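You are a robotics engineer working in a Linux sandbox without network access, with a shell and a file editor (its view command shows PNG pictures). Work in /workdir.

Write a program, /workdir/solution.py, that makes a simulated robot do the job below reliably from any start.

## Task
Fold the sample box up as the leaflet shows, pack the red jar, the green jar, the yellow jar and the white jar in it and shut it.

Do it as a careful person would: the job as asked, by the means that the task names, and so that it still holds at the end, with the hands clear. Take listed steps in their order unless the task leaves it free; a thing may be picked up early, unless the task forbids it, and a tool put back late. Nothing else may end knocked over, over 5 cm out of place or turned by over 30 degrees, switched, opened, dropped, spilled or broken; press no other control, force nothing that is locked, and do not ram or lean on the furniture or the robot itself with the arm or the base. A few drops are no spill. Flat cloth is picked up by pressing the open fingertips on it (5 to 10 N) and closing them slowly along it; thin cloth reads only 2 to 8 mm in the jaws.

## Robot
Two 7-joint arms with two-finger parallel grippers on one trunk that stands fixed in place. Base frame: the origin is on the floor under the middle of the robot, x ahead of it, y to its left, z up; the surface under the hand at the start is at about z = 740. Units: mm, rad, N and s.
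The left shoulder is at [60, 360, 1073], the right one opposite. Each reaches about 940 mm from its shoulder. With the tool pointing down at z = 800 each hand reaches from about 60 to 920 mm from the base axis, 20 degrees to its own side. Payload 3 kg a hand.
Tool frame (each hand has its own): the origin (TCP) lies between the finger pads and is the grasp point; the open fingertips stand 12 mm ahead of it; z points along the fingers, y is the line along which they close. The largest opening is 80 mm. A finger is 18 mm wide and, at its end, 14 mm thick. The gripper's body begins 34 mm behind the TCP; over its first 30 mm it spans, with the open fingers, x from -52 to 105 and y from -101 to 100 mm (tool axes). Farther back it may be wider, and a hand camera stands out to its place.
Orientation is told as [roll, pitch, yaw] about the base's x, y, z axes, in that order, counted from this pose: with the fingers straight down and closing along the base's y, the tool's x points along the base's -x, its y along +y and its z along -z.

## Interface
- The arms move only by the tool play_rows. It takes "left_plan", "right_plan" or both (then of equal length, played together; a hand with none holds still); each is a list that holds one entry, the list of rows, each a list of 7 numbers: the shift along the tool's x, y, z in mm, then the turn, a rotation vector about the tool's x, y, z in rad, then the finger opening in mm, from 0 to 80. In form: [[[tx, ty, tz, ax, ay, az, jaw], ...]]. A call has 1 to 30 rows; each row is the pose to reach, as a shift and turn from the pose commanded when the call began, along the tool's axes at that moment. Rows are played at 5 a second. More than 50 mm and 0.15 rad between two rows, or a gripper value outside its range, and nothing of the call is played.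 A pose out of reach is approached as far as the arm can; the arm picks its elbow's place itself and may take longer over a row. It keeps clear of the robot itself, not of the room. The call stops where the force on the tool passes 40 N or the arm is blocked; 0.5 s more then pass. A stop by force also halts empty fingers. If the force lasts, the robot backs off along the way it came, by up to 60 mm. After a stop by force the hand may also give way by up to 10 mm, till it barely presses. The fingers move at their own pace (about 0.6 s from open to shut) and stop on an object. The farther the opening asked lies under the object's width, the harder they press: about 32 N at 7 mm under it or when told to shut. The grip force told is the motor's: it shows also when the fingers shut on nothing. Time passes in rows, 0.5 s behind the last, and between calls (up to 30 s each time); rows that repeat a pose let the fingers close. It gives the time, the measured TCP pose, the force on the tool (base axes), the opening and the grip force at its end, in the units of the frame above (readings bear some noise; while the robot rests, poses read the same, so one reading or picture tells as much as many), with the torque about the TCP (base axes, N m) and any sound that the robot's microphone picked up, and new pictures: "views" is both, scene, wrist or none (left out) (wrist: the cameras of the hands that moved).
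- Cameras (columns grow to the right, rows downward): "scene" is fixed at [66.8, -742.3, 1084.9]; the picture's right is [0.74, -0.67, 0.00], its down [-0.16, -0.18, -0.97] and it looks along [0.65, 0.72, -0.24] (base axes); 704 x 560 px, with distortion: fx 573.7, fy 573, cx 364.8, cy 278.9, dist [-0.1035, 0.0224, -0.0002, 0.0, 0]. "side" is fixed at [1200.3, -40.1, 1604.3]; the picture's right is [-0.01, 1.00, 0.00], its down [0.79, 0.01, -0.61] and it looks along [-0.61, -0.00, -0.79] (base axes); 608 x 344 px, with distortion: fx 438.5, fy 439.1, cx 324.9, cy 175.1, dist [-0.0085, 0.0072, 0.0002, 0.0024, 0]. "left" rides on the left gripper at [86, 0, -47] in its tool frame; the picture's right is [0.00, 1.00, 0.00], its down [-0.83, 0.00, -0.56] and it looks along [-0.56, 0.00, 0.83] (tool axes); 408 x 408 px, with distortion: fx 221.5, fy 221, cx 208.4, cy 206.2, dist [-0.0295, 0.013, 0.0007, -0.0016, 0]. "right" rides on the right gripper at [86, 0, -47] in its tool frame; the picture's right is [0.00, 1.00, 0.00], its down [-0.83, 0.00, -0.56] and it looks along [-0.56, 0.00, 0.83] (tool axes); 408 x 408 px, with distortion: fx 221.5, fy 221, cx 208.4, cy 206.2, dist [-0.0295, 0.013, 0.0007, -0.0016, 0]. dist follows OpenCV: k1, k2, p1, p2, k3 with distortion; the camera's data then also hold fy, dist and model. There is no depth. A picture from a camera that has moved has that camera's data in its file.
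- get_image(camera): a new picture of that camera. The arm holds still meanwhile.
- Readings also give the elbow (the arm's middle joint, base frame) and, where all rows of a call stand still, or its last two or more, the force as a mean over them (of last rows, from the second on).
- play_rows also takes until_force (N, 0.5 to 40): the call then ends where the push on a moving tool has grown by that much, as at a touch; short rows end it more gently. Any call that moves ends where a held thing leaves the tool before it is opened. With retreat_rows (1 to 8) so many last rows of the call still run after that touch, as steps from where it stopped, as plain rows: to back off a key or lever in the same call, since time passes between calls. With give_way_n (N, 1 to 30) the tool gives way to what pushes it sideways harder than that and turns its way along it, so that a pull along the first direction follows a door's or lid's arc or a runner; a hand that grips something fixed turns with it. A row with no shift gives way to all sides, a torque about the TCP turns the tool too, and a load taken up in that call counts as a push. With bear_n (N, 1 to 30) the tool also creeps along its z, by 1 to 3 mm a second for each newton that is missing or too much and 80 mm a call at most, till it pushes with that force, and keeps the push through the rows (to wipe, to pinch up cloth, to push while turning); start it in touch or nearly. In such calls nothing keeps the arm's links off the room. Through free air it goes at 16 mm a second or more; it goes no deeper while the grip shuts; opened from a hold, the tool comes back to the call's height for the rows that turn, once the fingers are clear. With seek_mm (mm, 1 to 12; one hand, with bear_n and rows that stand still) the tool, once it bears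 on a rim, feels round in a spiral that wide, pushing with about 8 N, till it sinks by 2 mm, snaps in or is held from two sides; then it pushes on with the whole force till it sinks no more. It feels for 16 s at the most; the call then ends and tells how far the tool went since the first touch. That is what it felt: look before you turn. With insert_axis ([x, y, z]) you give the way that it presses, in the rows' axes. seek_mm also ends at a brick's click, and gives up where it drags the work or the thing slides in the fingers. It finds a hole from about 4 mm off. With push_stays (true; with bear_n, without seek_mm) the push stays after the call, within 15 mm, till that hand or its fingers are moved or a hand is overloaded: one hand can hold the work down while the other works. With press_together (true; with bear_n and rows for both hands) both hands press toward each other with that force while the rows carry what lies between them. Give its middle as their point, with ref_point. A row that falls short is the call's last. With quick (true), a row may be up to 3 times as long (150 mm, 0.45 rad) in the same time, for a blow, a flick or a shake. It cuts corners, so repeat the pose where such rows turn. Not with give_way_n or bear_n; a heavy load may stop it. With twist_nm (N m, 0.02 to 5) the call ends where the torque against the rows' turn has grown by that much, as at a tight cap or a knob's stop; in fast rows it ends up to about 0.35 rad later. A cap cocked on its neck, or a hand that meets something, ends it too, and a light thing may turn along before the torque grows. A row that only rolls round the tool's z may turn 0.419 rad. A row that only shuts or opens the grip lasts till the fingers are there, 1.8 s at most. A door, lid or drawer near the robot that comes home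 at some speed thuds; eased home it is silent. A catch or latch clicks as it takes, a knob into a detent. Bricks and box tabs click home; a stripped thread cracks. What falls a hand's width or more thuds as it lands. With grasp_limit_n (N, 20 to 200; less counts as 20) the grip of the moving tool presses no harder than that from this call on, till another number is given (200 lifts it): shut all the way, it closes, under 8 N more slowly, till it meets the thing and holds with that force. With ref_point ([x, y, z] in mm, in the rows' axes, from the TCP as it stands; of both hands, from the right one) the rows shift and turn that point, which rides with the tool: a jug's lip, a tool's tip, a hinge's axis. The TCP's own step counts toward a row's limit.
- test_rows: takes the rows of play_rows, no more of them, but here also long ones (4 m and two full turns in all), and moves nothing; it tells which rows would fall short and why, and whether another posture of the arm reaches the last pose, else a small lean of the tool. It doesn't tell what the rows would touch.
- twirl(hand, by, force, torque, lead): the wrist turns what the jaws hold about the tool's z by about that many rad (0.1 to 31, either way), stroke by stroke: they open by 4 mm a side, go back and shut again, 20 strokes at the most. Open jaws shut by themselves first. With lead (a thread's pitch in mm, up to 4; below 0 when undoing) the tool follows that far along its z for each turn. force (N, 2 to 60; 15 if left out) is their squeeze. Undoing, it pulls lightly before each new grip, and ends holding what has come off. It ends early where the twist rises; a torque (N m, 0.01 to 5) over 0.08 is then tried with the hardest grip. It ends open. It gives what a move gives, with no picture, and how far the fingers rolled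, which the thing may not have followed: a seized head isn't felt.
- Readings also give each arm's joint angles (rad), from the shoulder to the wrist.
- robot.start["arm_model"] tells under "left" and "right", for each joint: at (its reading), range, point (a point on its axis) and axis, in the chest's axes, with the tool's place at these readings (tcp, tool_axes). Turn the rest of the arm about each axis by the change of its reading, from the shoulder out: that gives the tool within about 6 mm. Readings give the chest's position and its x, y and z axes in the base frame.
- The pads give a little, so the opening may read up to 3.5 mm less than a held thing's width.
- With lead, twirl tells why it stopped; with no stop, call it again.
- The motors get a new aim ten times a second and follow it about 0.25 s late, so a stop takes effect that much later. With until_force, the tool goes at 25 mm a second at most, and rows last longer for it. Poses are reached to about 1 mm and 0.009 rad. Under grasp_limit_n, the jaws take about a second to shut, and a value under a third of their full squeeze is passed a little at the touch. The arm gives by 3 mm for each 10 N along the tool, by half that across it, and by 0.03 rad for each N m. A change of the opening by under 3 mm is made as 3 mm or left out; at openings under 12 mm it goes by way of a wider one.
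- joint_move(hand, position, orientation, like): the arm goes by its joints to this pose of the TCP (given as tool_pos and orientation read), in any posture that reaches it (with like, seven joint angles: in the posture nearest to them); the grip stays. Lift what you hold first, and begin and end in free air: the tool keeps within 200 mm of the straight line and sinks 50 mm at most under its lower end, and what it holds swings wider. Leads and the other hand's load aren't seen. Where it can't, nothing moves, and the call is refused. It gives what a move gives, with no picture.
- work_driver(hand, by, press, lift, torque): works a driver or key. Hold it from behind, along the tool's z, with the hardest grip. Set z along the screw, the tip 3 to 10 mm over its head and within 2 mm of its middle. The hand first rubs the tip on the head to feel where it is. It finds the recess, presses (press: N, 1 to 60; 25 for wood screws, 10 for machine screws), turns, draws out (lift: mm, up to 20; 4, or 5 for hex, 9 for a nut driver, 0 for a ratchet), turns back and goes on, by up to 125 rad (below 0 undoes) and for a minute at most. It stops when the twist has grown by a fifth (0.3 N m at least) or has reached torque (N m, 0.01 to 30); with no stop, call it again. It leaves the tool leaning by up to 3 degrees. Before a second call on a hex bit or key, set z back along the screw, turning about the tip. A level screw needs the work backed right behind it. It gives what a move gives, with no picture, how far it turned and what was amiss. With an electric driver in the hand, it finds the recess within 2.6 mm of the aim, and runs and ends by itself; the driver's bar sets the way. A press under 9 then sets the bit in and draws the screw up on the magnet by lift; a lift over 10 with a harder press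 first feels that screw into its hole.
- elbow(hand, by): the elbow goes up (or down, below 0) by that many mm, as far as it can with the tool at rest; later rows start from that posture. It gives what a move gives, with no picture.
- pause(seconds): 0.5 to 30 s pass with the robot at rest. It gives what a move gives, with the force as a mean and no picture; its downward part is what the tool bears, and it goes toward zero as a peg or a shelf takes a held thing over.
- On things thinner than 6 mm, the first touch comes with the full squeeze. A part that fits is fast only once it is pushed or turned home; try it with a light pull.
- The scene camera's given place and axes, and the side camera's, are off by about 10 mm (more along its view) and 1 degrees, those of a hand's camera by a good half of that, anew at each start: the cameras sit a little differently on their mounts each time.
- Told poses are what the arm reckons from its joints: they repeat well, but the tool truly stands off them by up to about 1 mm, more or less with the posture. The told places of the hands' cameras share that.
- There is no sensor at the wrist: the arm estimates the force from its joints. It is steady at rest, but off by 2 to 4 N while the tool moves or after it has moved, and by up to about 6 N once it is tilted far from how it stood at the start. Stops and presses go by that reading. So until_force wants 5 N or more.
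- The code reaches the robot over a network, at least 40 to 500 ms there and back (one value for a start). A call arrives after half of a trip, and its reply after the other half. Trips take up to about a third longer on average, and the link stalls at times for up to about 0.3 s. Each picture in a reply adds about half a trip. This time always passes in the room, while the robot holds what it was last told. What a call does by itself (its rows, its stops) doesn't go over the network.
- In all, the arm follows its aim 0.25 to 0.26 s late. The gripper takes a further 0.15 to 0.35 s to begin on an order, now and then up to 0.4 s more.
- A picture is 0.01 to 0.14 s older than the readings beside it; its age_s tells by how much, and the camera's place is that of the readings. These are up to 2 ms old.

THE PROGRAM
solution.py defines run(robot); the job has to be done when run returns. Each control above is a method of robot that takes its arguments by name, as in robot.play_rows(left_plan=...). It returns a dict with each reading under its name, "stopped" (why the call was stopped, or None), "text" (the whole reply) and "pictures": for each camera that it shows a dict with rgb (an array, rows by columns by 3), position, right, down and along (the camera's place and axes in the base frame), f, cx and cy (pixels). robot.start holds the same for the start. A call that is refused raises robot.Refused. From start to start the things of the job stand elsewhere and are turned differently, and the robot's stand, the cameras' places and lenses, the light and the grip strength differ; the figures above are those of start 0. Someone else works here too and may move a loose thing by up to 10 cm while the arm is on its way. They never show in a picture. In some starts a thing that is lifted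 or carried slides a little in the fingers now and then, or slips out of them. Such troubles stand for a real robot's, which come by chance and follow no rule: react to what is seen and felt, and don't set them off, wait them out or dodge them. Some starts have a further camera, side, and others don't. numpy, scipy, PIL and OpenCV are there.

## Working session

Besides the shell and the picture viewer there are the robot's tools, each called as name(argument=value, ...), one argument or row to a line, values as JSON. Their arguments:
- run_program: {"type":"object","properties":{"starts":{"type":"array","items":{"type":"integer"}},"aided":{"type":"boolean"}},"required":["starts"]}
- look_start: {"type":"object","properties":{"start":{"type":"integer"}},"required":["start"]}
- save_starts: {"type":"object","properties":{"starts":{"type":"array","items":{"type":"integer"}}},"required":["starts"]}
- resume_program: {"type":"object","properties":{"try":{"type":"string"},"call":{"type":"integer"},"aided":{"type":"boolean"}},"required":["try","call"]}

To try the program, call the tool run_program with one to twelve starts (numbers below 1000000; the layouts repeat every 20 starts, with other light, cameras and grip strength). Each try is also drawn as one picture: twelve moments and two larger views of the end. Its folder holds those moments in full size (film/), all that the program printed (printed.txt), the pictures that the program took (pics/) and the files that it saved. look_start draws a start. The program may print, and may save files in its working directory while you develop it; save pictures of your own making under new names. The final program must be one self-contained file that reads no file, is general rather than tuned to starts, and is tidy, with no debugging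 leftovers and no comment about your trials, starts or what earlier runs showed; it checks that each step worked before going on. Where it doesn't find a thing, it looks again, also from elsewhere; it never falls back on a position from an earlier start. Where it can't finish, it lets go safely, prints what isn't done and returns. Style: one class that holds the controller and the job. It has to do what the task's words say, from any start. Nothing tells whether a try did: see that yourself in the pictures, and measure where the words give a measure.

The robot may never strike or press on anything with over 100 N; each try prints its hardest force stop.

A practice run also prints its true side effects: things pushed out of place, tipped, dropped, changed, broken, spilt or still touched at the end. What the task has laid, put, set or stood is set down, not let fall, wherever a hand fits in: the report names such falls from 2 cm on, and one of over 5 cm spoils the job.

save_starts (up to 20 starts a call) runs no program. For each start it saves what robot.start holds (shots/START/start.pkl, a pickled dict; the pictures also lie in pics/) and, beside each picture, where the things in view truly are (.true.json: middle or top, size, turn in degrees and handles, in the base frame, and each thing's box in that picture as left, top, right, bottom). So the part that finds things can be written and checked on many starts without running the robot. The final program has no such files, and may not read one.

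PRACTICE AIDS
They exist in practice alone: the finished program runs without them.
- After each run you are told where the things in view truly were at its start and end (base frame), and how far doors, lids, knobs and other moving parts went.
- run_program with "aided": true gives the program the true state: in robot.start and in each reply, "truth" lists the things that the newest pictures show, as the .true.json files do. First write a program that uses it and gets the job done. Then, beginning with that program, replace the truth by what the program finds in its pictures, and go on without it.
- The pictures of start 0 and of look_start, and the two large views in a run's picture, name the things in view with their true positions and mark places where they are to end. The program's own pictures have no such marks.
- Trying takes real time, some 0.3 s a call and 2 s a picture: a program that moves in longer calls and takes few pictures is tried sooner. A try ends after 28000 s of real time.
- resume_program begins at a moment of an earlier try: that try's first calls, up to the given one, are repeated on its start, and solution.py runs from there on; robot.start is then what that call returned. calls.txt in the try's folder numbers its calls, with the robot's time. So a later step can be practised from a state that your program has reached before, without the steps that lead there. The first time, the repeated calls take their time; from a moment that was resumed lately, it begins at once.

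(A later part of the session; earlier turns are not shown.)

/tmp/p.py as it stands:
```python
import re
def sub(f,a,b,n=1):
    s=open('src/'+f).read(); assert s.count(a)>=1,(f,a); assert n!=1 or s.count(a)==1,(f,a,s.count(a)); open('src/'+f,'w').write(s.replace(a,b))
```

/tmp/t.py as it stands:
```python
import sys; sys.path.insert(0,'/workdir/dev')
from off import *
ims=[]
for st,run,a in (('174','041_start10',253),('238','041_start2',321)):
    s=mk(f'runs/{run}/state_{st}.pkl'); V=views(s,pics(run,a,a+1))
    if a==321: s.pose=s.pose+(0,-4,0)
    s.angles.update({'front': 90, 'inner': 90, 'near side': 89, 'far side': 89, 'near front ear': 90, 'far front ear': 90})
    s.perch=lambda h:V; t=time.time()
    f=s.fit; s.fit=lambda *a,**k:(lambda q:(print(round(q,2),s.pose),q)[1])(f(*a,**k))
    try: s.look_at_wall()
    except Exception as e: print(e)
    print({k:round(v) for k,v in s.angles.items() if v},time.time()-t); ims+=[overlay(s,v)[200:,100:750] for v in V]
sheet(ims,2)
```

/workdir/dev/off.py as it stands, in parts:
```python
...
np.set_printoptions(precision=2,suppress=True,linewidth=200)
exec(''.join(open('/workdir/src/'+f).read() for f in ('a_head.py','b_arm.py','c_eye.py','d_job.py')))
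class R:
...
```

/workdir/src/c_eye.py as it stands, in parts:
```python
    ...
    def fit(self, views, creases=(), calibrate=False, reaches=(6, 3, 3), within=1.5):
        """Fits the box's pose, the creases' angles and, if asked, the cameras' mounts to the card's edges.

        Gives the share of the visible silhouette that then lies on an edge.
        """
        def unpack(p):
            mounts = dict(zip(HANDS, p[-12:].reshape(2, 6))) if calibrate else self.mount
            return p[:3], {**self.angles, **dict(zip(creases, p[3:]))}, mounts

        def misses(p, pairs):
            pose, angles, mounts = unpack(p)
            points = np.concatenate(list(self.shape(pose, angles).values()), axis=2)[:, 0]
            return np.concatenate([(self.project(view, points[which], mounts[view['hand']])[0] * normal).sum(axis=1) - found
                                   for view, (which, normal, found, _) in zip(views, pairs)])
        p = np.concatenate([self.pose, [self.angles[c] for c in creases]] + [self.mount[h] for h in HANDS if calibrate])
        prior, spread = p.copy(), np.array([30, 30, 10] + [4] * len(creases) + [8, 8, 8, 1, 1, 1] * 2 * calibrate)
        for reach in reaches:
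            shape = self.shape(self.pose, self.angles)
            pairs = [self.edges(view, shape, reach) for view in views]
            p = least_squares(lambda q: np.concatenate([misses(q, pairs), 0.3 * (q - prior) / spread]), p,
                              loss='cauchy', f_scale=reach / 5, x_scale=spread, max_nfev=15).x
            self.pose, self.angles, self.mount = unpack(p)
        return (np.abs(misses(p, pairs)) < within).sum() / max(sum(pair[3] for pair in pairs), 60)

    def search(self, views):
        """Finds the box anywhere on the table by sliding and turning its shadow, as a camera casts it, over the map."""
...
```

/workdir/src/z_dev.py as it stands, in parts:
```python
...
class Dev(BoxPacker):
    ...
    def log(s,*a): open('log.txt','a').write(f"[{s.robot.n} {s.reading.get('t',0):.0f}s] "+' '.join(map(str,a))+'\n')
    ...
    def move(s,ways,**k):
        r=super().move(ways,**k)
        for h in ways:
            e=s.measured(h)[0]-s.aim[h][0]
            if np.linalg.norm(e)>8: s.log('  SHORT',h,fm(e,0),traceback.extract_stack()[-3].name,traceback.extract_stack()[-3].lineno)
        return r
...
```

View /tmp/m.png

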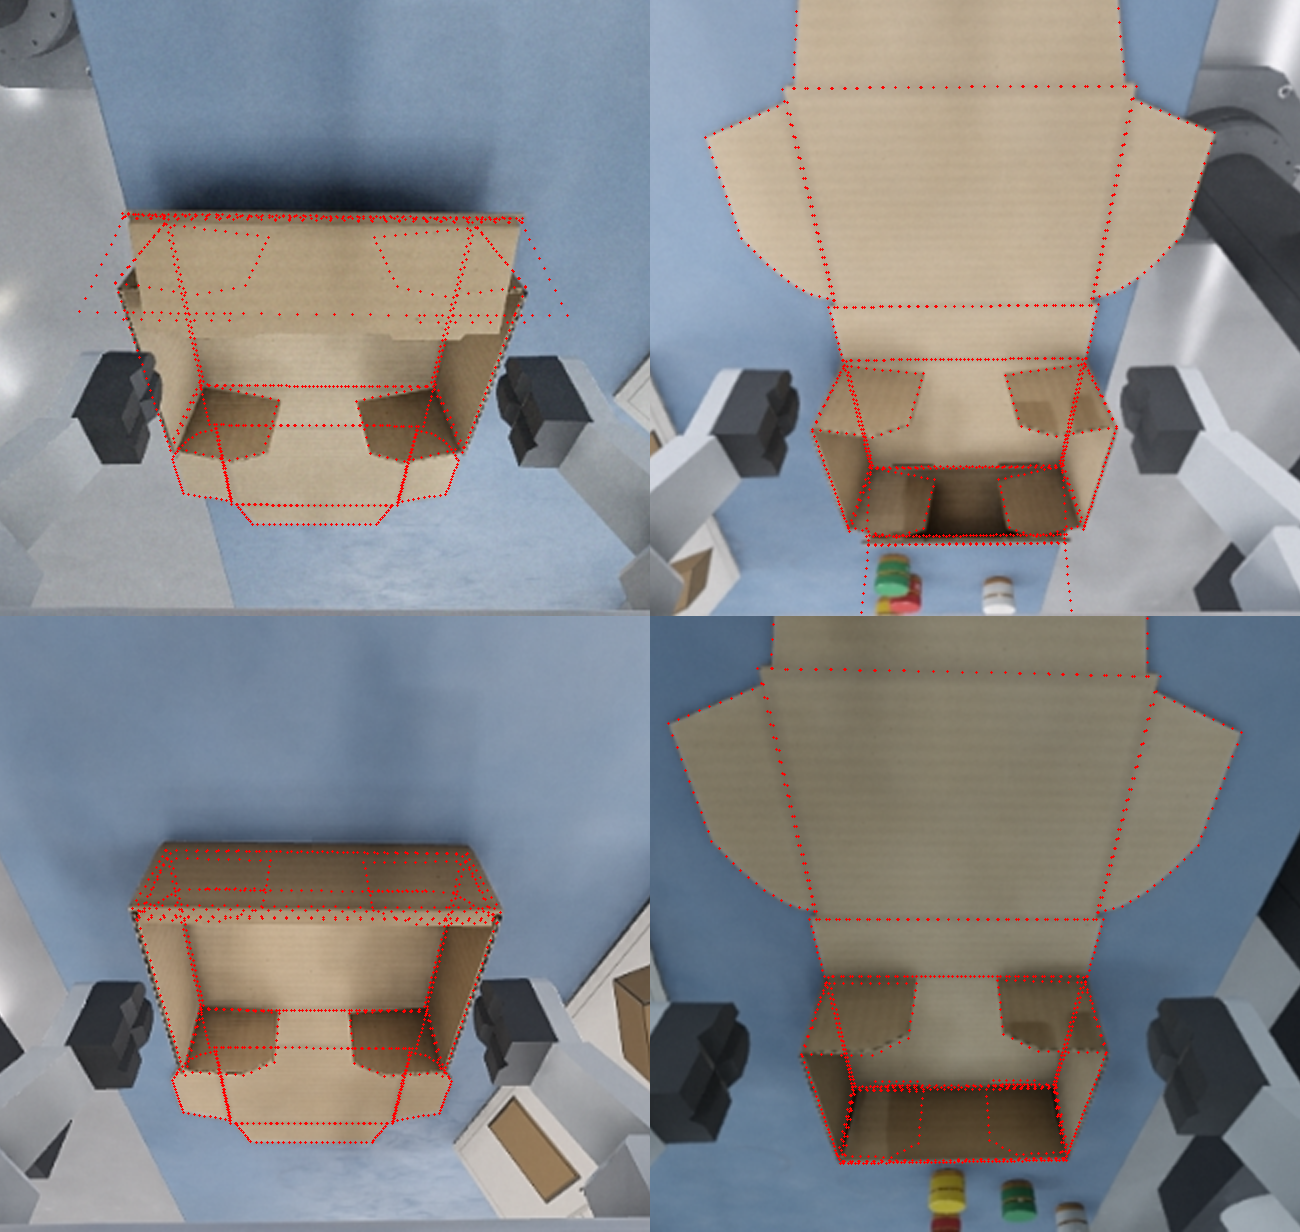

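```bash
cd /workdir && cat > /tmp/e.py <<'E'
exec(open('/tmp/p.py').read())
sub('c_eye.py',"""        for reach in reaches:
            shape = self.shape(self.pose, self.angles)""","""        leeway = np.where(spread == 4, 7, np.inf)
        for reach in reaches:
            shape = self.shape(self.pose, self.angles)""")
sub('c_eye.py',"""                              loss='cauchy', f_scale=reach / 5, x_scale=spread, max_nfev=15).x""","""                              bounds=(prior - leeway, prior + leeway), loss='cauchy', f_scale=reach / 5, x_scale=spread, max_nfev=15).x""")
sub('c_eye.py',"""        leeway = np.where(spread == 4, 7, np.inf)
""","""        leeway = np.array([np.inf] * 3 + [7] * len(creases) + [np.inf] * 12 * calibrate)
""")
sub('z_dev.py',"if np.linalg.norm(e)>8: s.log","if np.linalg.norm(e)>8 and traceback.extract_stack()[-2].name!='rise': s.log")
E
python3 /tmp/e.py; python3 /tmp/t.py; cat > dev/S <<'E'
#!/usr/bin/env python3
import sys,glob,os,re
runs=sorted(os.listdir('/workdir/runs')); n=sys.argv[1] if len(sys.argv)>1 else runs[-1].split('_')[0]
for d in [r for r in runs if r.startswith(n+'_')]:
    if len(sys.argv)>2 and not any(d.endswith('start'+a) for a in sys.argv[2:]): continue
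    out=[]; qs=[]; errs=[]
    for l in open(f'/workdir/runs/{d}/log.txt'):
        m=re.match(r'\[(\d+) (\d+)s\] (.*)',l.rstrip())
        if not m: continue
        c,t,x=m.groups(); x=x.strip()
        if x.startswith('=='):
            if re.search(r'\d$',x): out.append(f'\n  [{c}] AGAIN {x[3:]}:')
            continue
        if x.startswith(('look','survey')):
            q=float(re.search(r'q([\d.]+)',x).group(1)); qs.append(q); e=re.search(r'err\(([-\d.]+),([-\d.]+)\)y([-\d.]+)(.*)',x)
            if e:
                errs.append([float(v) for v in e.groups()[:3]]); rest=e.group(4).strip()
            else: rest=x.split(')',1)[1].strip()
            if x.startswith('survey'): out.append(x.split(' err')[0][7:])
            if rest: out.append(rest+';')
        elif x.startswith('mount'): out.append('edge'+x.split('edge')[1].split('depth')[0][:4])
        elif x.startswith('jars'): 
            if len(qs)==1 or re.search(r'[(,]-?(\d\d|[6-9])',x): out.append(x)
        elif x.startswith('slide'): out.append('>'+x[6:])
        elif x.startswith('set'): out.append(x.split()[1])
        elif x.startswith('heard'): out.append('*'+x[6:]+'*')
        elif 'held thing' in x and 'close_wall' in x: pass
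        elif x=='end': out.append(f'END {c} {t}s')
        else: out.append(f'\n  [{c}] {x[:110]}\n   ')
    import numpy as np
    E=np.array(errs or [[0,0,0]])
    print(f'## {d} qmin {min(qs or [0])} err {np.median(E,0).round(1)} max {np.abs(E).max(0)}\n   ',' '.join(out))
    p=open(f'/workdir/runs/{d}/printed.txt').read()
    if 'Traceback' in p: print(p[p.index('Traceback'):][-700:])
E
chmod +x dev/S; dev/mk
```

```text
0.88 [ 562.09 -133.66  180.38]
0.77 [ 562.22 -132.47  180.38]
0.85 [ 562.09 -132.42  180.43]
{'front': 56, 'inner': 63, 'near side': 76, 'near front ear': 90, 'near back ear': 87, 'far side': 80, 'far front ear': 90, 'far back ear': 85} 1.221503734588623
0.8 [488.07 -67.71 179.02]
0.83 [487.98 -68.15 179.03]
0.83 [487.69 -68.12 179.09]
{'front': 83, 'inner': 83, 'near side': 89, 'near front ear': 90, 'near back ear': 86, 'far side': 88, 'far front ear': 90, 'far back ear': 87} 1.1644856929779053
```

run_program(
  starts=[0,1,3,4,5,7,10],
  aided=true,
)

```text
start 0: the program ran to its end; ended at 1133 s after 528 calls; force stops 0; side effects: none; picture: runs/045_start0/film.png
truly, at the start (base frame, mm): sample box middle [608.0, -133.0, 741.0], turned -158.0 degrees; red jar middle [810.0, 186.0, 755.0], turned 52.0 degrees; sample box inside top [609.0, -135.0, 743.0], turned -158.0 degrees; green jar middle [599.0, 134.0, 755.0], turned -159.0 degrees; yellow jar middle [646.0, 255.0, 755.0], turned 173.0 degrees; white jar middle [767.0, 67.0, 755.0], turned -64.0 degrees; sample box back wall middle [647.0, -229.0, 741.0], turned to -0.0 degrees (shut 90.0, open 0.0); sample box right back ear middle [542.0, -270.0, 741.0], turned to 0.0 degrees (shut 90.0, open 0.0); sample box right side middle [503.0, -175.0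, 741.0], turned to -0.0 degrees (shut 90.0, open 0.0); sample box lid middle [683.0, -320.0, 741.0], turned to 0.0 degrees (shut 90.0, open 0.0); sample box left back ear middle [751.0, -186.0, 741.0], turned to 0.0 degrees (shut 90.0, open 0.0); sample box left side middle [713.0, -91.0, 741.0], turned to -0.0 degrees (shut 90.0, open 0.0); sample box right lid wing middle [590.0, -361.0, 741.0], turned to 0.0 degrees (shut 90.0, open 0.0); sample box left lid wing middle [779.0, -285.0, 741.0], turned to 0.0 degrees (shut 90.0, open 0.0); sample box front wall middle [570.0, -37.0, 741.0], turned to -0.0 degrees (shut 90.0, open 0.0); sample box right front ear middle [465.0, -80.0, 741.0], turned to -0.0 degrees (shut 90.0, open 0.0)
truly, at the end (base frame, mm): sample box middle [567.0, -70.0, 741.0], turned -180.0 degrees; red jar middle [599.0, -97.0, 758.0], turned 42.0 degrees; sample box inside top [567.0, -72.0, 743.0], turned -180.0 degrees; green jar middle [535.0, -97.0, 758.0], turned -169.0 degrees; yellow jar middle [599.0, -49.0, 758.0], turned 163.0 degrees; white jar middle [535.0, -49.0, 758.0], turned -74.0 degrees; sample box wall top middle [567.0, 4.0, 794.0], turned to 92.7 degrees (shut 90.0, open 0.0); sample box lid flap middle [567.0, -5.0, 773.0], turned to 87.7 degrees (shut 90.0, open 0.0); sample box front wall middle [567.0, 7.0, 768.0], turned to 89.5 degrees (shut 90.0, open 0.0); sample box inner wall middle [567.0, 0.0, 768.0], turned to 86.5 degrees (shut 90.0, open 0.0); sample box lid middle [567.0, -77.0, 795.0], turned to 92.0 degrees (shut 90.0, open 0.0); sample box left front ear middle [624.0, 4.0, 768.0], turned to 89.6 degrees (shut 90.0, open 0.0); sample box right front ear middle [509.0, 3.0, 768.0], turned to 89.6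 degrees (shut 90.0, open 0.0); sample box left lid wing middle [648.0, -74.0, 775.0], turned to 91.9 degrees (shut 90.0, open 0.0); sample box right lid wing middle [485.0, -74.0, 775.0], turned to 88.9 degrees (shut 90.0, open 0.0); sample box left side middle [654.0, -70.0, 768.0], turned to 89.6 degrees (shut 90.0, open 0.0)
truly, parts that move: sample box back wall turns from 90 (shut) to 0 (open) degrees: -0 at the start, -2.6 to 90.5 on the way, 87.6 at the end; sample box right back ear turns from 90 (shut) to 0 (open) degrees: 0 at the start, 0 to 147 on the way, 89.5 at the end; sample box right side turns from 90 (shut) to 0 (open) degrees: -0 at the start, -0 to 128.3 on the way, 89.5 at the end; sample box lid turns from 90 (shut) to 0 (open) degrees: 0 at the start, -0.2 to 92.1 on the way, 92 at the end; sample box left back ear turns from 90 (shut) to 0 (open) degrees: 0 at the start, 0 to 144.7 on the way, 89.5 at the end; sample box left side turns from 90 (shut) to 0 (open) degrees: -0 at the start, -0 to 133.7 on the way, 89.6 at the end; sample box right lid wing turns from 90 (shut) to 0 (open) degrees: 0 at the start, 0 to 150.9 on the way, 88.9 at the end; sample box left lid wing turns from 90 (shut) to 0 (open) degrees: 0 at the start, 0 to 156.5 on the way, 91.9 at the end
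Not done: shut the lid

start 1: the program ran to its end; ended at 884 s after 446 calls; force stops 0; side effects: none; picture: runs/045_start1/film.png
truly, at the start (base frame, mm): sample box middle [571.0, -194.0, 741.0], turned 170.0 degrees; red jar middle [571.0, 113.0, 755.0], turned -90.0 degrees; sample box inside top [571.0, -196.0, 743.0], turned 170.0 degrees; green jar middle [587.0, 230.0, 755.0], turned -165.0 degrees; yellow jar middle [456.0, 171.0, 755.0], turned 79.0 degrees; white jar middle [721.0, 156.0, 755.0], turned 53.0 degrees; sample box right side middle [460.0, -173.0, 741.0], turned to -0.0 degrees (shut 90.0, open 0.0); sample box right back ear middle [442.0, -274.0, 741.0], turned to 0.0 degrees (shut 90.0, open 0.0); sample box back wall middle [553.0, -295.0, 741.0], turned to -0.0 degrees (shut 90.0, open 0.0); sample box right front ear middle [479.0, -73.0, 741.0], turned to -0.0 degrees (shut 90.0, open 0.0); sample box front wall middle [590.0, -92.0, 741.0], turned to -0.0 degrees (shut 90.0, open 0.0); sample box wall top middle [595.0, -63.0, 741.0], turned to -0.0 degrees (shut 90.0, open 0.0); sample box left side middle [683.0, -214.0, 741.0], turned to -0.0 degrees (shut 90.0, open 0.0); sample box right lid wing middle [434.0, -377.0, 741.0], turned to 0.0 degrees (shut 90.0, open 0.0); sample box lid middle [535.0, -392.0, 741.0], turned to 0.0 degrees (shut 90.0, open 0.0); sample box left back ear middle [664.0, -315.0, 741.0], turned to 0.0 degrees (shut 90.0, open 0.0)
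truly, at the end (base frame, mm): sample box middle [523.0, -120.0, 741.0], turned 180.0 degrees; red jar middle [556.0, -147.0, 758.0], turned -101.0 degrees; sample box inside top [523.0, -122.0, 743.0], turned 180.0 degrees; green jar middle [492.0, -145.0, 758.0], turned -175.0 degrees; yellow jar middle [556.0, -98.0, 758.0], turned 69.0 degrees; sample box wall top middle [523.0, -46.0, 795.0], turned to 84.7 degrees (shut 90.0, open 0.0); sample box lid flap middle [523.0, -55.0, 776.0], turned to 89.0 degrees (shut 90.0, open 0.0); sample box front wall middle [523.0, -43.0, 768.0], turned to 89.5 degrees (shut 90.0, open 0.0); sample box inner wall middle [523.0, -50.0, 769.0], turned to 94.5 degrees (shut 90.0, open 0.0); sample box lid middle [523.0, -127.0, 796.0], turned to 90.6 degrees (shut 90.0, open 0.0); sample box left front ear middle [580.0, -47.0, 768.0], turned to 89.6 degrees (shut 90.0, open 0.0); sample box right front ear middle [465.0, -47.0, 768.0], turned to 89.6 degrees (shut 90.0, open 0.0); sample box left lid wing middle [604.0, -123.0, 776.0], turned to 92.9 degrees (shut 90.0, open 0.0); sample box right lid wing middle [440.0, -123.0, 776.0], turned to 89.2 degrees (shut 90.0, open 0.0); sample box left side middle [610.0, -120.0, 768.0], turned to 89.1 degrees (shut 90.0, open 0.0); sample box right side middle [436.0, -120.0, 768.0], turned to 89.1 degrees (shut 90.0, open 0.0)
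truly, parts that move: sample box right side turns from 90 (shut) to 0 (open) degrees: -0 at the start, -0 to 129.4 on the way, 89.1 at the end; sample box right back ear turns from 90 (shut) to 0 (open) degrees: 0 at the start, 0 to 147.6 on the way, 89.5 at the end; sample box back wall turns from 90 (shut) to 0 (open) degrees: -0 at the start, -2.4 to 90.5 on the way, 87.9 at the end; sample box right front ear turns from 90 (shut) to 0 (open) degrees: -0 at the start, -0 to 146.2 on the way, 89.6 at the end; sample box front wall turns from 90 (shut) to 0 (open) degrees: -0 at the start, -0.6 to 90.8 on the way, 89.5 at the end; sample box wall top turns from 90 (shut) to 0 (open) degrees: -0 at the start, -0.4 to 97.3 on the way, 84.7 at the end; sample box left side turns from 90 (shut) to 0 (open) degrees: -0 at the start, -0 to 135.3 on the way, 89.1 at the end; sample box right lid wing turns from 90 (shut) to 0 (open) degrees: 0 at the start, 0 to 151.1 on the way, 89.2 at the end
The box is folded, packed and shut.

start 3: the program ran to its end; ended at 984 s after 506 calls; force stops 1, the hardest at 40 N; side effects: none; picture: runs/045_start3/film.png
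truly, at the start (base frame, mm): sample box middle [497.0, -64.0, 741.0], turned 164.0 degrees; red jar middle [572.0, 203.0, 755.0], turned -39.0 degrees; sample box inside top [496.0, -65.0, 743.0], turned 164.0 degrees; green jar middle [516.0, 294.0, 755.0], turned -117.0 degrees; yellow jar middle [471.0, 183.0, 755.0], turned -175.0 degrees; white jar middle [586.0, 378.0, 755.0], turned 42.0 degrees; box leaflet middle [814.0, -120.0, 873.0], turned -100.0 degrees; sample box left side middle [605.0, -96.0, 741.0], turned to -0.0 degrees (shut 90.0, open 0.0); sample box left front ear middle [634.0, 3.0, 741.0], turned to -0.0 degrees (shut 90.0, open 0.0); sample box left back ear middle [576.0, -194.0, 741.0], turned to 0.0 degrees (shut 90.0, open 0.0); sample box front wall middle [526.0, 35.0, 741.0], turned to -0.0 degrees (shut 90.0, open 0.0); sample box back wall middle [468.0, -163.0, 741.0], turned to -0.0 degrees (shut 90.0, open 0.0); sample box left lid wing middle [537.0, -289.0, 741.0], turned to 0.0 degrees (shut 90.0, open 0.0); sample box wall top middle [534.0, 64.0, 741.0], turned to -0.0 degrees (shut 90.0, open 0.0); sample box inner wall middle [543.0, 92.0, 741.0], turned to -0.0 degrees (shut 90.0, open 0.0); sample box lid middle [440.0, -257.0, 741.0], turned to 0.0 degrees (shut 90.0, open 0.0)
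truly, at the end (base frame, mm): sample box middle [521.0, -123.0, 741.0], turned 180.0 degrees; red jar middle [555.0, -149.0, 758.0], turned -49.0 degrees; sample box inside top [521.0, -125.0, 743.0], turned 180.0 degrees; green jar middle [490.0, -150.0, 758.0], turned -126.0 degrees; yellow jar middle [554.0, -101.0, 758.0], turned 175.0 degrees; white jar middle [490.0, -101.0, 758.0], turned 33.0 degrees; sample box wall top middle [521.0, -50.0, 795.0], turned to 87.7 degrees (shut 90.0, open 0.0); sample box lid flap middle [521.0, -58.0, 775.0], turned to 88.9 degrees (shut 90.0, open 0.0); sample box front wall middle [521.0, -46.0, 768.0], turned to 89.5 degrees (shut 90.0, open 0.0); sample box inner wall middle [521.0, -54.0, 769.0], turned to 91.6 degrees (shut 90.0, open 0.0); sample box left front ear middle [579.0, -50.0, 768.0], turned to 89.6 degrees (shut 90.0, open 0.0); sample box lid middle [521.0, -130.0, 796.0], turned to 90.9 degrees (shut 90.0, open 0.0); sample box right front ear middle [464.0, -50.0, 768.0], turned to 89.6 degrees (shut 90.0, open 0.0); sample box left lid wing middle [602.0, -127.0, 775.0], turned to 91.2 degrees (shut 90.0, open 0.0); sample box right lid wing middle [439.0, -126.0, 775.0], turned to 91.4 degrees (shut 90.0, open 0.0); sample box left side middle [608.0, -124.0, 768.0], turned to 89.2 degrees (shut 90.0, open 0.0)
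truly, parts that move: sample box left side turns from 90 (shut) to 0 (open) degrees: -0 at the start, -0 to 135.3 on the way, 89.2 at the end; sample box left front ear turns from 90 (shut) to 0 (open) degrees: -0 at the start, -1.1 to 145.2 on the way, 89.6 at the end; sample box left back ear turns from 90 (shut) to 0 (open) degrees: 0 at the start, -1.2 to 148 on the way, 89.5 at the end; sample box front wall turns from 90 (shut) to 0 (open) degrees: -0 at the start, -0.4 to 90.8 on the way, 89.5 at the end; sample box back wall turns from 90 (shut) to 0 (open) degrees: -0 at the start, -2.7 to 90.5 on the way, 88.3 at the end; sample box left lid wing turns from 90 (shut) to 0 (open) degrees: 0 at the start, 0 to 155.2 on the way, 91.2 at the end; sample box wall top turns from 90 (shut) to 0 (open) degrees: -0 at the start, -0.4 to 97 on the way, 87.7 at the end; sample box inner wall turns from 90 (shut) to 0 (open) degrees: -0 at the start, -0.9 to 108 on the way, 91.6 at the end
lift the near side: a hand ran into something
The box is folded, packed and shut.

start 4: the program ran to its end; ended at 590 s after 325 calls; force stops 3, the hardest at 40 N; side effects: none; picture: runs/045_start4/film.png
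truly, at the start (base frame, mm): sample box middle [493.0, -123.0, 741.0], turned -171.0 degrees; red jar middle [601.0, 144.0, 755.0], turned 68.0 degrees; sample box inside top [493.0, -124.0, 743.0], turned -171.0 degrees; green jar middle [733.0, 152.0, 755.0], turned -144.0 degrees; yellow jar middle [458.0, 145.0, 755.0], turned -33.0 degrees; white jar middle [527.0, 349.0, 755.0], turned -173.0 degrees; sample box back wall middle [509.0, -225.0, 741.0], turned to -0.0 degrees (shut 90.0, open 0.0); sample box left side middle [605.0, -105.0, 741.0], turned to -0.0 degrees (shut 90.0, open 0.0); sample box right side middle [381.0, -140.0, 741.0], turned to 0.0 degrees (shut 90.0, open 0.0); sample box left back ear middle [620.0, -207.0, 741.0], turned to 0.0 degrees (shut 90.0, open 0.0); sample box front wall middle [477.0, -21.0, 741.0], turned to -0.0 degrees (shut 90.0, open 0.0); sample box right back ear middle [397.0, -241.0, 741.0], turned to 0.0 degrees (shut 90.0, open 0.0); sample box wall top middle [473.0, 9.0, 741.0], turned to -0.0 degrees (shut 90.0, open 0.0); sample box lid middle [524.0, -322.0, 741.0], turned to 0.0 degrees (shut 90.0, open 0.0); sample box left front ear middle [589.0, -4.0, 741.0], turned to -0.0 degrees (shut 90.0, open 0.0); sample box right front ear middle [366.0, -39.0, 741.0], turned to -0.0 degrees (shut 90.0, open 0.0)
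truly, at the end (base frame, mm): sample box middle [525.0, -130.0, 742.0], turned -180.0 degrees; red jar middle [601.0, 144.0, 755.0], turned 68.0 degrees; sample box inside top [525.0, -132.0, 743.0], turned -180.0 degrees; green jar middle [733.0, 152.0, 755.0], turned -144.0 degrees; yellow jar middle [458.0, 145.0, 755.0], turned -33.0 degrees; white jar middle [527.0, 349.0, 755.0], turned -173.0 degrees; sample box wall top middle [525.0, -57.0, 796.0], turned to 70.2 degrees (shut 90.0, open 0.0); sample box front wall middle [525.0, -54.0, 768.0], turned to 89.6 degrees (shut 90.0, open 0.0); sample box inner wall middle [525.0, -61.0, 771.0], turned to 106.7 degrees (shut 90.0, open 0.0); sample box left front ear middle [583.0, -56.0, 769.0], turned to 89.6 degrees (shut 90.0, open 0.0); sample box right front ear middle [467.0, -57.0, 769.0], turned to 89.6 degrees (shut 90.0, open 0.0); sample box lid middle [527.0, -332.0, 741.0], turned to 0.1 degrees (shut 90.0, open 0.0); sample box lid flap middle [528.0, -425.0, 742.0], turned to 0.0 degrees (shut 90.0, open 0.0); sample box right lid wing middle [425.0, -336.0, 742.0], turned to 0.2 degrees (shut 90.0, open 0.0); sample box left lid wing middle [629.0, -334.0, 742.0], turned to 0.2 degrees (shut 90.0, open 0.0); sample box left side middle [613.0, -130.0, 768.0], turned to 88.4 degrees (shut 90.0, open 0.0)
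truly, parts that move: sample box back wall turns from 90 (shut) to 0 (open) degrees: -0 at the start, -0.6 to 0.1 on the way, -0.2 at the end; sample box left side turns from 90 (shut) to 0 (open) degrees: -0 at the start, -0 to 133.2 on the way, 88.4 at the end; sample box right side turns from 90 (shut) to 0 (open) degrees: 0 at the start, 0 to 136.7 on the way, 88.4 at the end; sample box left back ear turns from 90 (shut) to 0 (open) degrees: 0 at the start, 0 to 145.9 on the way, 85 at the end; sample box front wall turns from 90 (shut) to 0 (open) degrees: -0 at the start, -0.1 to 91 on the way, 89.6 at the end; sample box right back ear turns from 90 (shut) to 0 (open) degrees: 0 at the start, -3.1 to 149.7 on the way, 87.8 at the end; sample box wall top turns from 90 (shut) to 0 (open) degrees: -0 at the start, -0.4 to 96.2 on the way, 70.2 at the end; sample box lid turns from 90 (shut) to 0 (open) degrees: 0 at the start, 0 to 0.1 on the way, 0.1 at the end
lift the near side: a hand ran into something
lift the near side: a hand ran into something
stand the near side up: a hand ran into something
Not done: lock the tabs; fold the far wing; fold the near wing; fold the flap; pack the red jar; pack the green jar; pack the yellow jar; pack the white jar; shut the lid

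start 5: the program ran to its end; ended at 197 s after 142 calls; force stops 0; side effects: none; picture: runs/045_start5/film.png
truly, at the start (base frame, mm): sample box middle [590.0, -44.0, 741.0], turned 177.0 degrees; red jar middle [525.0, 190.0, 755.0], turned 154.0 degrees; sample box inside top [590.0, -45.0, 743.0], turned 177.0 degrees; green jar middle [535.0, 294.0, 755.0], turned 66.0 degrees; yellow jar middle [401.0, 87.0, 755.0], turned 113.0 degrees; white jar middle [440.0, 187.0, 755.0], turned 74.0 degrees; sample box right side middle [477.0, -38.0, 741.0], turned to -0.0 degrees (shut 90.0, open 0.0); sample box right back ear middle [472.0, -140.0, 741.0], turned to 0.0 degrees (shut 90.0, open 0.0); sample box back wall middle [585.0, -147.0, 741.0], turned to -0.0 degrees (shut 90.0, open 0.0); sample box right front ear middle [482.0, 64.0, 741.0], turned to -0.0 degrees (shut 90.0, open 0.0); sample box front wall middle [595.0, 59.0, 741.0], turned to -0.0 degrees (shut 90.0, open 0.0); sample box right lid wing middle [477.0, -243.0, 741.0], turned to 0.0 degrees (shut 90.0, open 0.0); sample box wall top middle [597.0, 89.0, 741.0], turned to -0.0 degrees (shut 90.0, open 0.0); sample box lid middle [580.0, -245.0, 741.0], turned to 0.0 degrees (shut 90.0, open 0.0); sample box inner wall middle [598.0, 119.0, 741.0], turned to -0.0 degrees (shut 90.0, open 0.0); sample box left side middle [703.0, -50.0, 741.0], turned to -0.0 degrees (shut 90.0, open 0.0)
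truly, at the end (base frame, mm): sample box middle [434.0, -181.0, 741.0], turned -179.0 degrees; red jar middle [525.0, 190.0, 755.0], turned 154.0 degrees; sample box inside top [434.0, -183.0, 743.0], turned -179.0 degrees; green jar middle [535.0, 294.0, 755.0], turned 66.0 degrees; yellow jar middle [401.0, 87.0, 755.0], turned 113.0 degrees; white jar middle [440.0, 187.0, 755.0], turned 74.0 degrees; sample box wall top middle [432.0, -48.0, 742.0], turned to -0.0 degrees (shut 90.0, open 0.0); sample box front wall middle [432.0, -78.0, 742.0], turned to 0.0 degrees (shut 90.0, open 0.0); sample box inner wall middle [431.0, -18.0, 742.0], turned to 0.1 degrees (shut 90.0, open 0.0); sample box lid middle [436.0, -382.0, 741.0], turned to 0.0 degrees (shut 90.0, open 0.0); sample box lid flap middle [437.0, -476.0, 742.0], turned to 0.0 degrees (shut 90.0, open 0.0); sample box right lid wing middle [334.0, -387.0, 742.0], turned to 0.2 degrees (shut 90.0, open 0.0); sample box right front ear middle [319.0, -80.0, 742.0], turned to 0.0 degrees (shut 90.0, open 0.0); sample box left lid wing middle [538.0, -384.0, 742.0], turned to 0.2 degrees (shut 90.0, open 0.0); sample box left front ear middle [545.0, -77.0, 742.0], turned to 0.0 degrees (shut 90.0, open 0.0); sample box back wall middle [435.0, -284.0, 741.0], turned to 0.0 degrees (shut 90.0, open 0.0)
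truly, parts that move: sample box right side turns from 90 (shut) to 0 (open) degrees: -0 at the start, -0 to -0 on the way, 0 at the end; sample box right back ear turns from 90 (shut) to 0 (open) degrees: 0 at the start, 0 to 0.1 on the way, 0.1 at the end; sample box back wall turns from 90 (shut) to 0 (open) degrees: -0 at the start, -0 to -0 on the way, 0 at the end; sample box right front ear turns from 90 (shut) to 0 (open) degrees: -0 at the start, -0 to -0 on the way, 0 at the end; sample box front wall turns from 90 (shut) to 0 (open) degrees: -0 at the start, -0 to -0 on the way, 0 at the end; sample box right lid wing turns from 90 (shut) to 0 (open) degrees: 0 at the start, 0 to 0.2 on the way, 0.2 at the end; sample box wall top turns from 90 (shut) to 0 (open) degrees: -0 at the start, -0.1 to -0 on the way, -0 at the end; sample box lid turns from 90 (shut) to 0 (open) degrees: 0 at the start, 0 to 0 on the way, 0 at the end
lift the near side: a panel's edge was not felt
lift the near side: a panel's edge was not felt
lift the near side: a panel's edge was not felt
lift the near side: a panel's edge was not felt
Not done: lift the near side; lift the far side; stand the far side up; stand the near side up; fold the back ears in; fold the front ears in; roll the front wall over the ears; lock the tabs; fold the far wing; fold the near wing; fold the flap; pack the red jar; pack the green jar; pack the yellow jar; pack the white jar; shut the lid

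start 7: the program ran to its end; ended at 603 s after 275 calls; force stops 0; side effects: none; picture: runs/045_start7/film.png
truly, at the start (base frame, mm): sample box middle [680.0, -231.0, 741.0], turned 164.0 degrees; red jar middle [592.0, 46.0, 755.0], turned -9.0 degrees; sample box inside top [680.0, -232.0, 743.0], turned 164.0 degrees; green jar middle [515.0, -65.0, 755.0], turned -28.0 degrees; yellow jar middle [525.0, 123.0, 755.0], turned 122.0 degrees; white jar middle [697.0, 46.0, 755.0], turned 52.0 degrees; sample box right back ear middle [544.0, -299.0, 741.0], turned to 0.0 degrees (shut 90.0, open 0.0); sample box right lid wing middle [527.0, -400.0, 741.0], turned to 0.0 degrees (shut 90.0, open 0.0); sample box right side middle [571.0, -200.0, 741.0], turned to -0.0 degrees (shut 90.0, open 0.0); sample box back wall middle [652.0, -330.0, 741.0], turned to -0.0 degrees (shut 90.0, open 0.0); sample box lid middle [626.0, -425.0, 741.0], turned to 0.0 degrees (shut 90.0, open 0.0); sample box right front ear middle [599.0, -102.0, 741.0], turned to -0.0 degrees (shut 90.0, open 0.0); sample box lid flap middle [601.0, -515.0, 741.0], turned to 0.0 degrees (shut 90.0, open 0.0); sample box front wall middle [708.0, -131.0, 741.0], turned to -0.0 degrees (shut 90.0, open 0.0); sample box left lid wing middle [724.0, -455.0, 741.0], turned to 0.0 degrees (shut 90.0, open 0.0); sample box left back ear middle [761.0, -360.0, 741.0], turned to 0.0 degrees (shut 90.0, open 0.0)
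truly, at the end (base frame, mm): sample box middle [586.0, -191.0, 742.0], turned 178.0 degrees; red jar middle [618.0, 120.0, 755.0], turned -9.0 degrees; sample box inside top [586.0, -193.0, 743.0], turned 178.0 degrees; green jar middle [578.0, 200.0, 755.0], turned -27.0 degrees; yellow jar middle [525.0, 123.0, 755.0], turned 122.0 degrees; white jar middle [699.0, 160.0, 755.0], turned 52.0 degrees; sample box wall top middle [590.0, -58.0, 742.0], turned to -0.3 degrees (shut 90.0, open 0.0); sample box front wall middle [589.0, -88.0, 742.0], turned to 0.0 degrees (shut 90.0, open 0.0); sample box inner wall middle [591.0, -29.0, 742.0], turned to 0.2 degrees (shut 90.0, open 0.0); sample box lid middle [581.0, -393.0, 741.0], turned to 0.0 degrees (shut 90.0, open 0.0); sample box right front ear middle [496.0, -86.0, 767.0], turned to -0.1 degrees (shut 90.0, open 0.0); sample box left front ear middle [683.0, -92.0, 767.0], turned to 0.0 degrees (shut 90.0, open 0.0); sample box lid flap middle [578.0, -486.0, 742.0], turned to 0.1 degrees (shut 90.0, open 0.0); sample box right lid wing middle [478.0, -393.0, 742.0], turned to 0.3 degrees (shut 90.0, open 0.0); sample box left lid wing middle [683.0, -399.0, 742.0], turned to 0.2 degrees (shut 90.0, open 0.0); sample box right side middle [493.0, -189.0, 767.0], turned to 74.8 degrees (shut 90.0, open 0.0)
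truly, parts that move: sample box right back ear turns from 90 (shut) to 0 (open) degrees: 0 at the start, 0 to 149.3 on the way, 87.6 at the end; sample box right lid wing turns from 90 (shut) to 0 (open) degrees: 0 at the start, 0 to 0.3 on the way, 0.3 at the end; sample box right side turns from 90 (shut) to 0 (open) degrees: -0 at the start, -0 to 133 on the way, 74.8 at the end; sample box back wall turns from 90 (shut) to 0 (open) degrees: -0 at the start, -0.4 to -0 on the way, -0 at the end; sample box lid turns from 90 (shut) to 0 (open) degrees: 0 at the start, 0 to 0.1 on the way, 0 at the end; sample box right front ear turns from 90 (shut) to 0 (open) degrees: -0 at the start, -0.1 to -0 on the way, -0.1 at the end; sample box lid flap turns from 90 (shut) to 0 (open) degrees: 0 at the start, 0 to 0.1 on the way, 0.1 at the end; sample box front wall turns from 90 (shut) to 0 (open) degrees: -0 at the start, -0.8 to 0.2 on the way, 0 at the end
Not done: fold the front ears in; roll the front wall over the ears; lock the tabs; fold the far wing; fold the near wing; fold the flap; pack the red jar; pack the green jar; pack the yellow jar; pack the white jar; shut the lid

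start 10: the program ran to its end; ended at 1137 s after 554 calls; force stops 0; side effects: none; picture: runs/045_start10/film.png
truly, at the start (base frame, mm): sample box middle [579.0, -130.0, 741.0], turned -167.0 degrees; red jar middle [633.0, 221.0, 755.0], turned -81.0 degrees; sample box inside top [579.0, -132.0, 743.0], turned -167.0 degrees; green jar middle [644.0, 160.0, 755.0], turned -97.0 degrees; yellow jar middle [662.0, 300.0, 755.0], turned -96.0 degrees; white jar middle [518.0, 234.0, 755.0], turned -180.0 degrees; sample box back wall middle [601.0, -231.0, 741.0], turned to -0.0 degrees (shut 90.0, open 0.0); sample box left side middle [689.0, -105.0, 741.0], turned to -0.0 degrees (shut 90.0, open 0.0); sample box left back ear middle [711.0, -206.0, 741.0], turned to 0.0 degrees (shut 90.0, open 0.0); sample box front wall middle [556.0, -29.0, 741.0], turned to -0.0 degrees (shut 90.0, open 0.0); sample box right side middle [468.0, -155.0, 741.0], turned to -0.0 degrees (shut 90.0, open 0.0); sample box right back ear middle [491.0, -255.0, 741.0], turned to 0.0 degrees (shut 90.0, open 0.0); sample box left front ear middle [667.0, -5.0, 741.0], turned to -0.0 degrees (shut 90.0, open 0.0); sample box wall top middle [550.0, 0.0, 741.0], turned to -0.0 degrees (shut 90.0, open 0.0); sample box lid middle [623.0, -326.0, 741.0], turned to 0.0 degrees (shut 90.0, open 0.0); sample box left lid wing middle [723.0, -307.0, 741.0], turned to 0.0 degrees (shut 90.0, open 0.0)
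truly, at the end (base frame, mm): sample box middle [568.0, -76.0, 741.0], turned -179.0 degrees; red jar middle [602.0, -100.0, 758.0], turned -91.0 degrees; sample box inside top [568.0, -78.0, 743.0], turned -179.0 degrees; green jar middle [538.0, -101.0, 758.0], turned -106.0 degrees; yellow jar middle [601.0, -52.0, 758.0], turned -104.0 degrees; white jar middle [538.0, -52.0, 758.0], turned 171.0 degrees; sample box wall top middle [566.0, -3.0, 795.0], turned to 89.9 degrees (shut 90.0, open 0.0); sample box lid flap middle [566.0, -11.0, 776.0], turned to 88.5 degrees (shut 90.0, open 0.0); sample box front wall middle [566.0, 1.0, 768.0], turned to 89.5 degrees (shut 90.0, open 0.0); sample box inner wall middle [566.0, -7.0, 768.0], turned to 89.4 degrees (shut 90.0, open 0.0); sample box lid middle [568.0, -83.0, 796.0], turned to 91.0 degrees (shut 90.0, open 0.0); sample box left front ear middle [624.0, -1.0, 768.0], turned to 89.6 degrees (shut 90.0, open 0.0); sample box right front ear middle [509.0, -4.0, 768.0], turned to 89.6 degrees (shut 90.0, open 0.0); sample box left lid wing middle [650.0, -78.0, 776.0], turned to 89.8 degrees (shut 90.0, open 0.0); sample box right lid wing middle [486.0, -82.0, 776.0], turned to 90.3 degrees (shut 90.0, open 0.0); sample box left side middle [655.0, -74.0, 768.0], turned to 89.2 degrees (shut 90.0, open 0.0)
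truly, parts that move: sample box back wall turns from 90 (shut) to 0 (open) degrees: -0 at the start, -1.5 to 90.5 on the way, 87.5 at the end; sample box left side turns from 90 (shut) to 0 (open) degrees: -0 at the start, -0 to 131.5 on the way, 89.2 at the end; sample box left back ear turns from 90 (shut) to 0 (open) degrees: 0 at the start, 0 to 149.5 on the way, 89.4 at the end; sample box front wall turns from 90 (shut) to 0 (open) degrees: -0 at the start, -1.3 to 91 on the way, 89.5 at the end; sample box right side turns from 90 (shut) to 0 (open) degrees: -0 at the start, -0 to 134.1 on the way, 88.8 at the end; sample box right back ear turns from 90 (shut) to 0 (open) degrees: 0 at the start, -0.1 to 148.2 on the way, 89.4 at the end; sample box left front ear turns from 90 (shut) to 0 (open) degrees: -0 at the start, -0 to 145 on the way, 89.6 at the end; sample box wall top turns from 90 (shut) to 0 (open) degrees: -0 at the start, -0.4 to 96.2 on the way, 89.9 at the end
Not done: shut the lid
```

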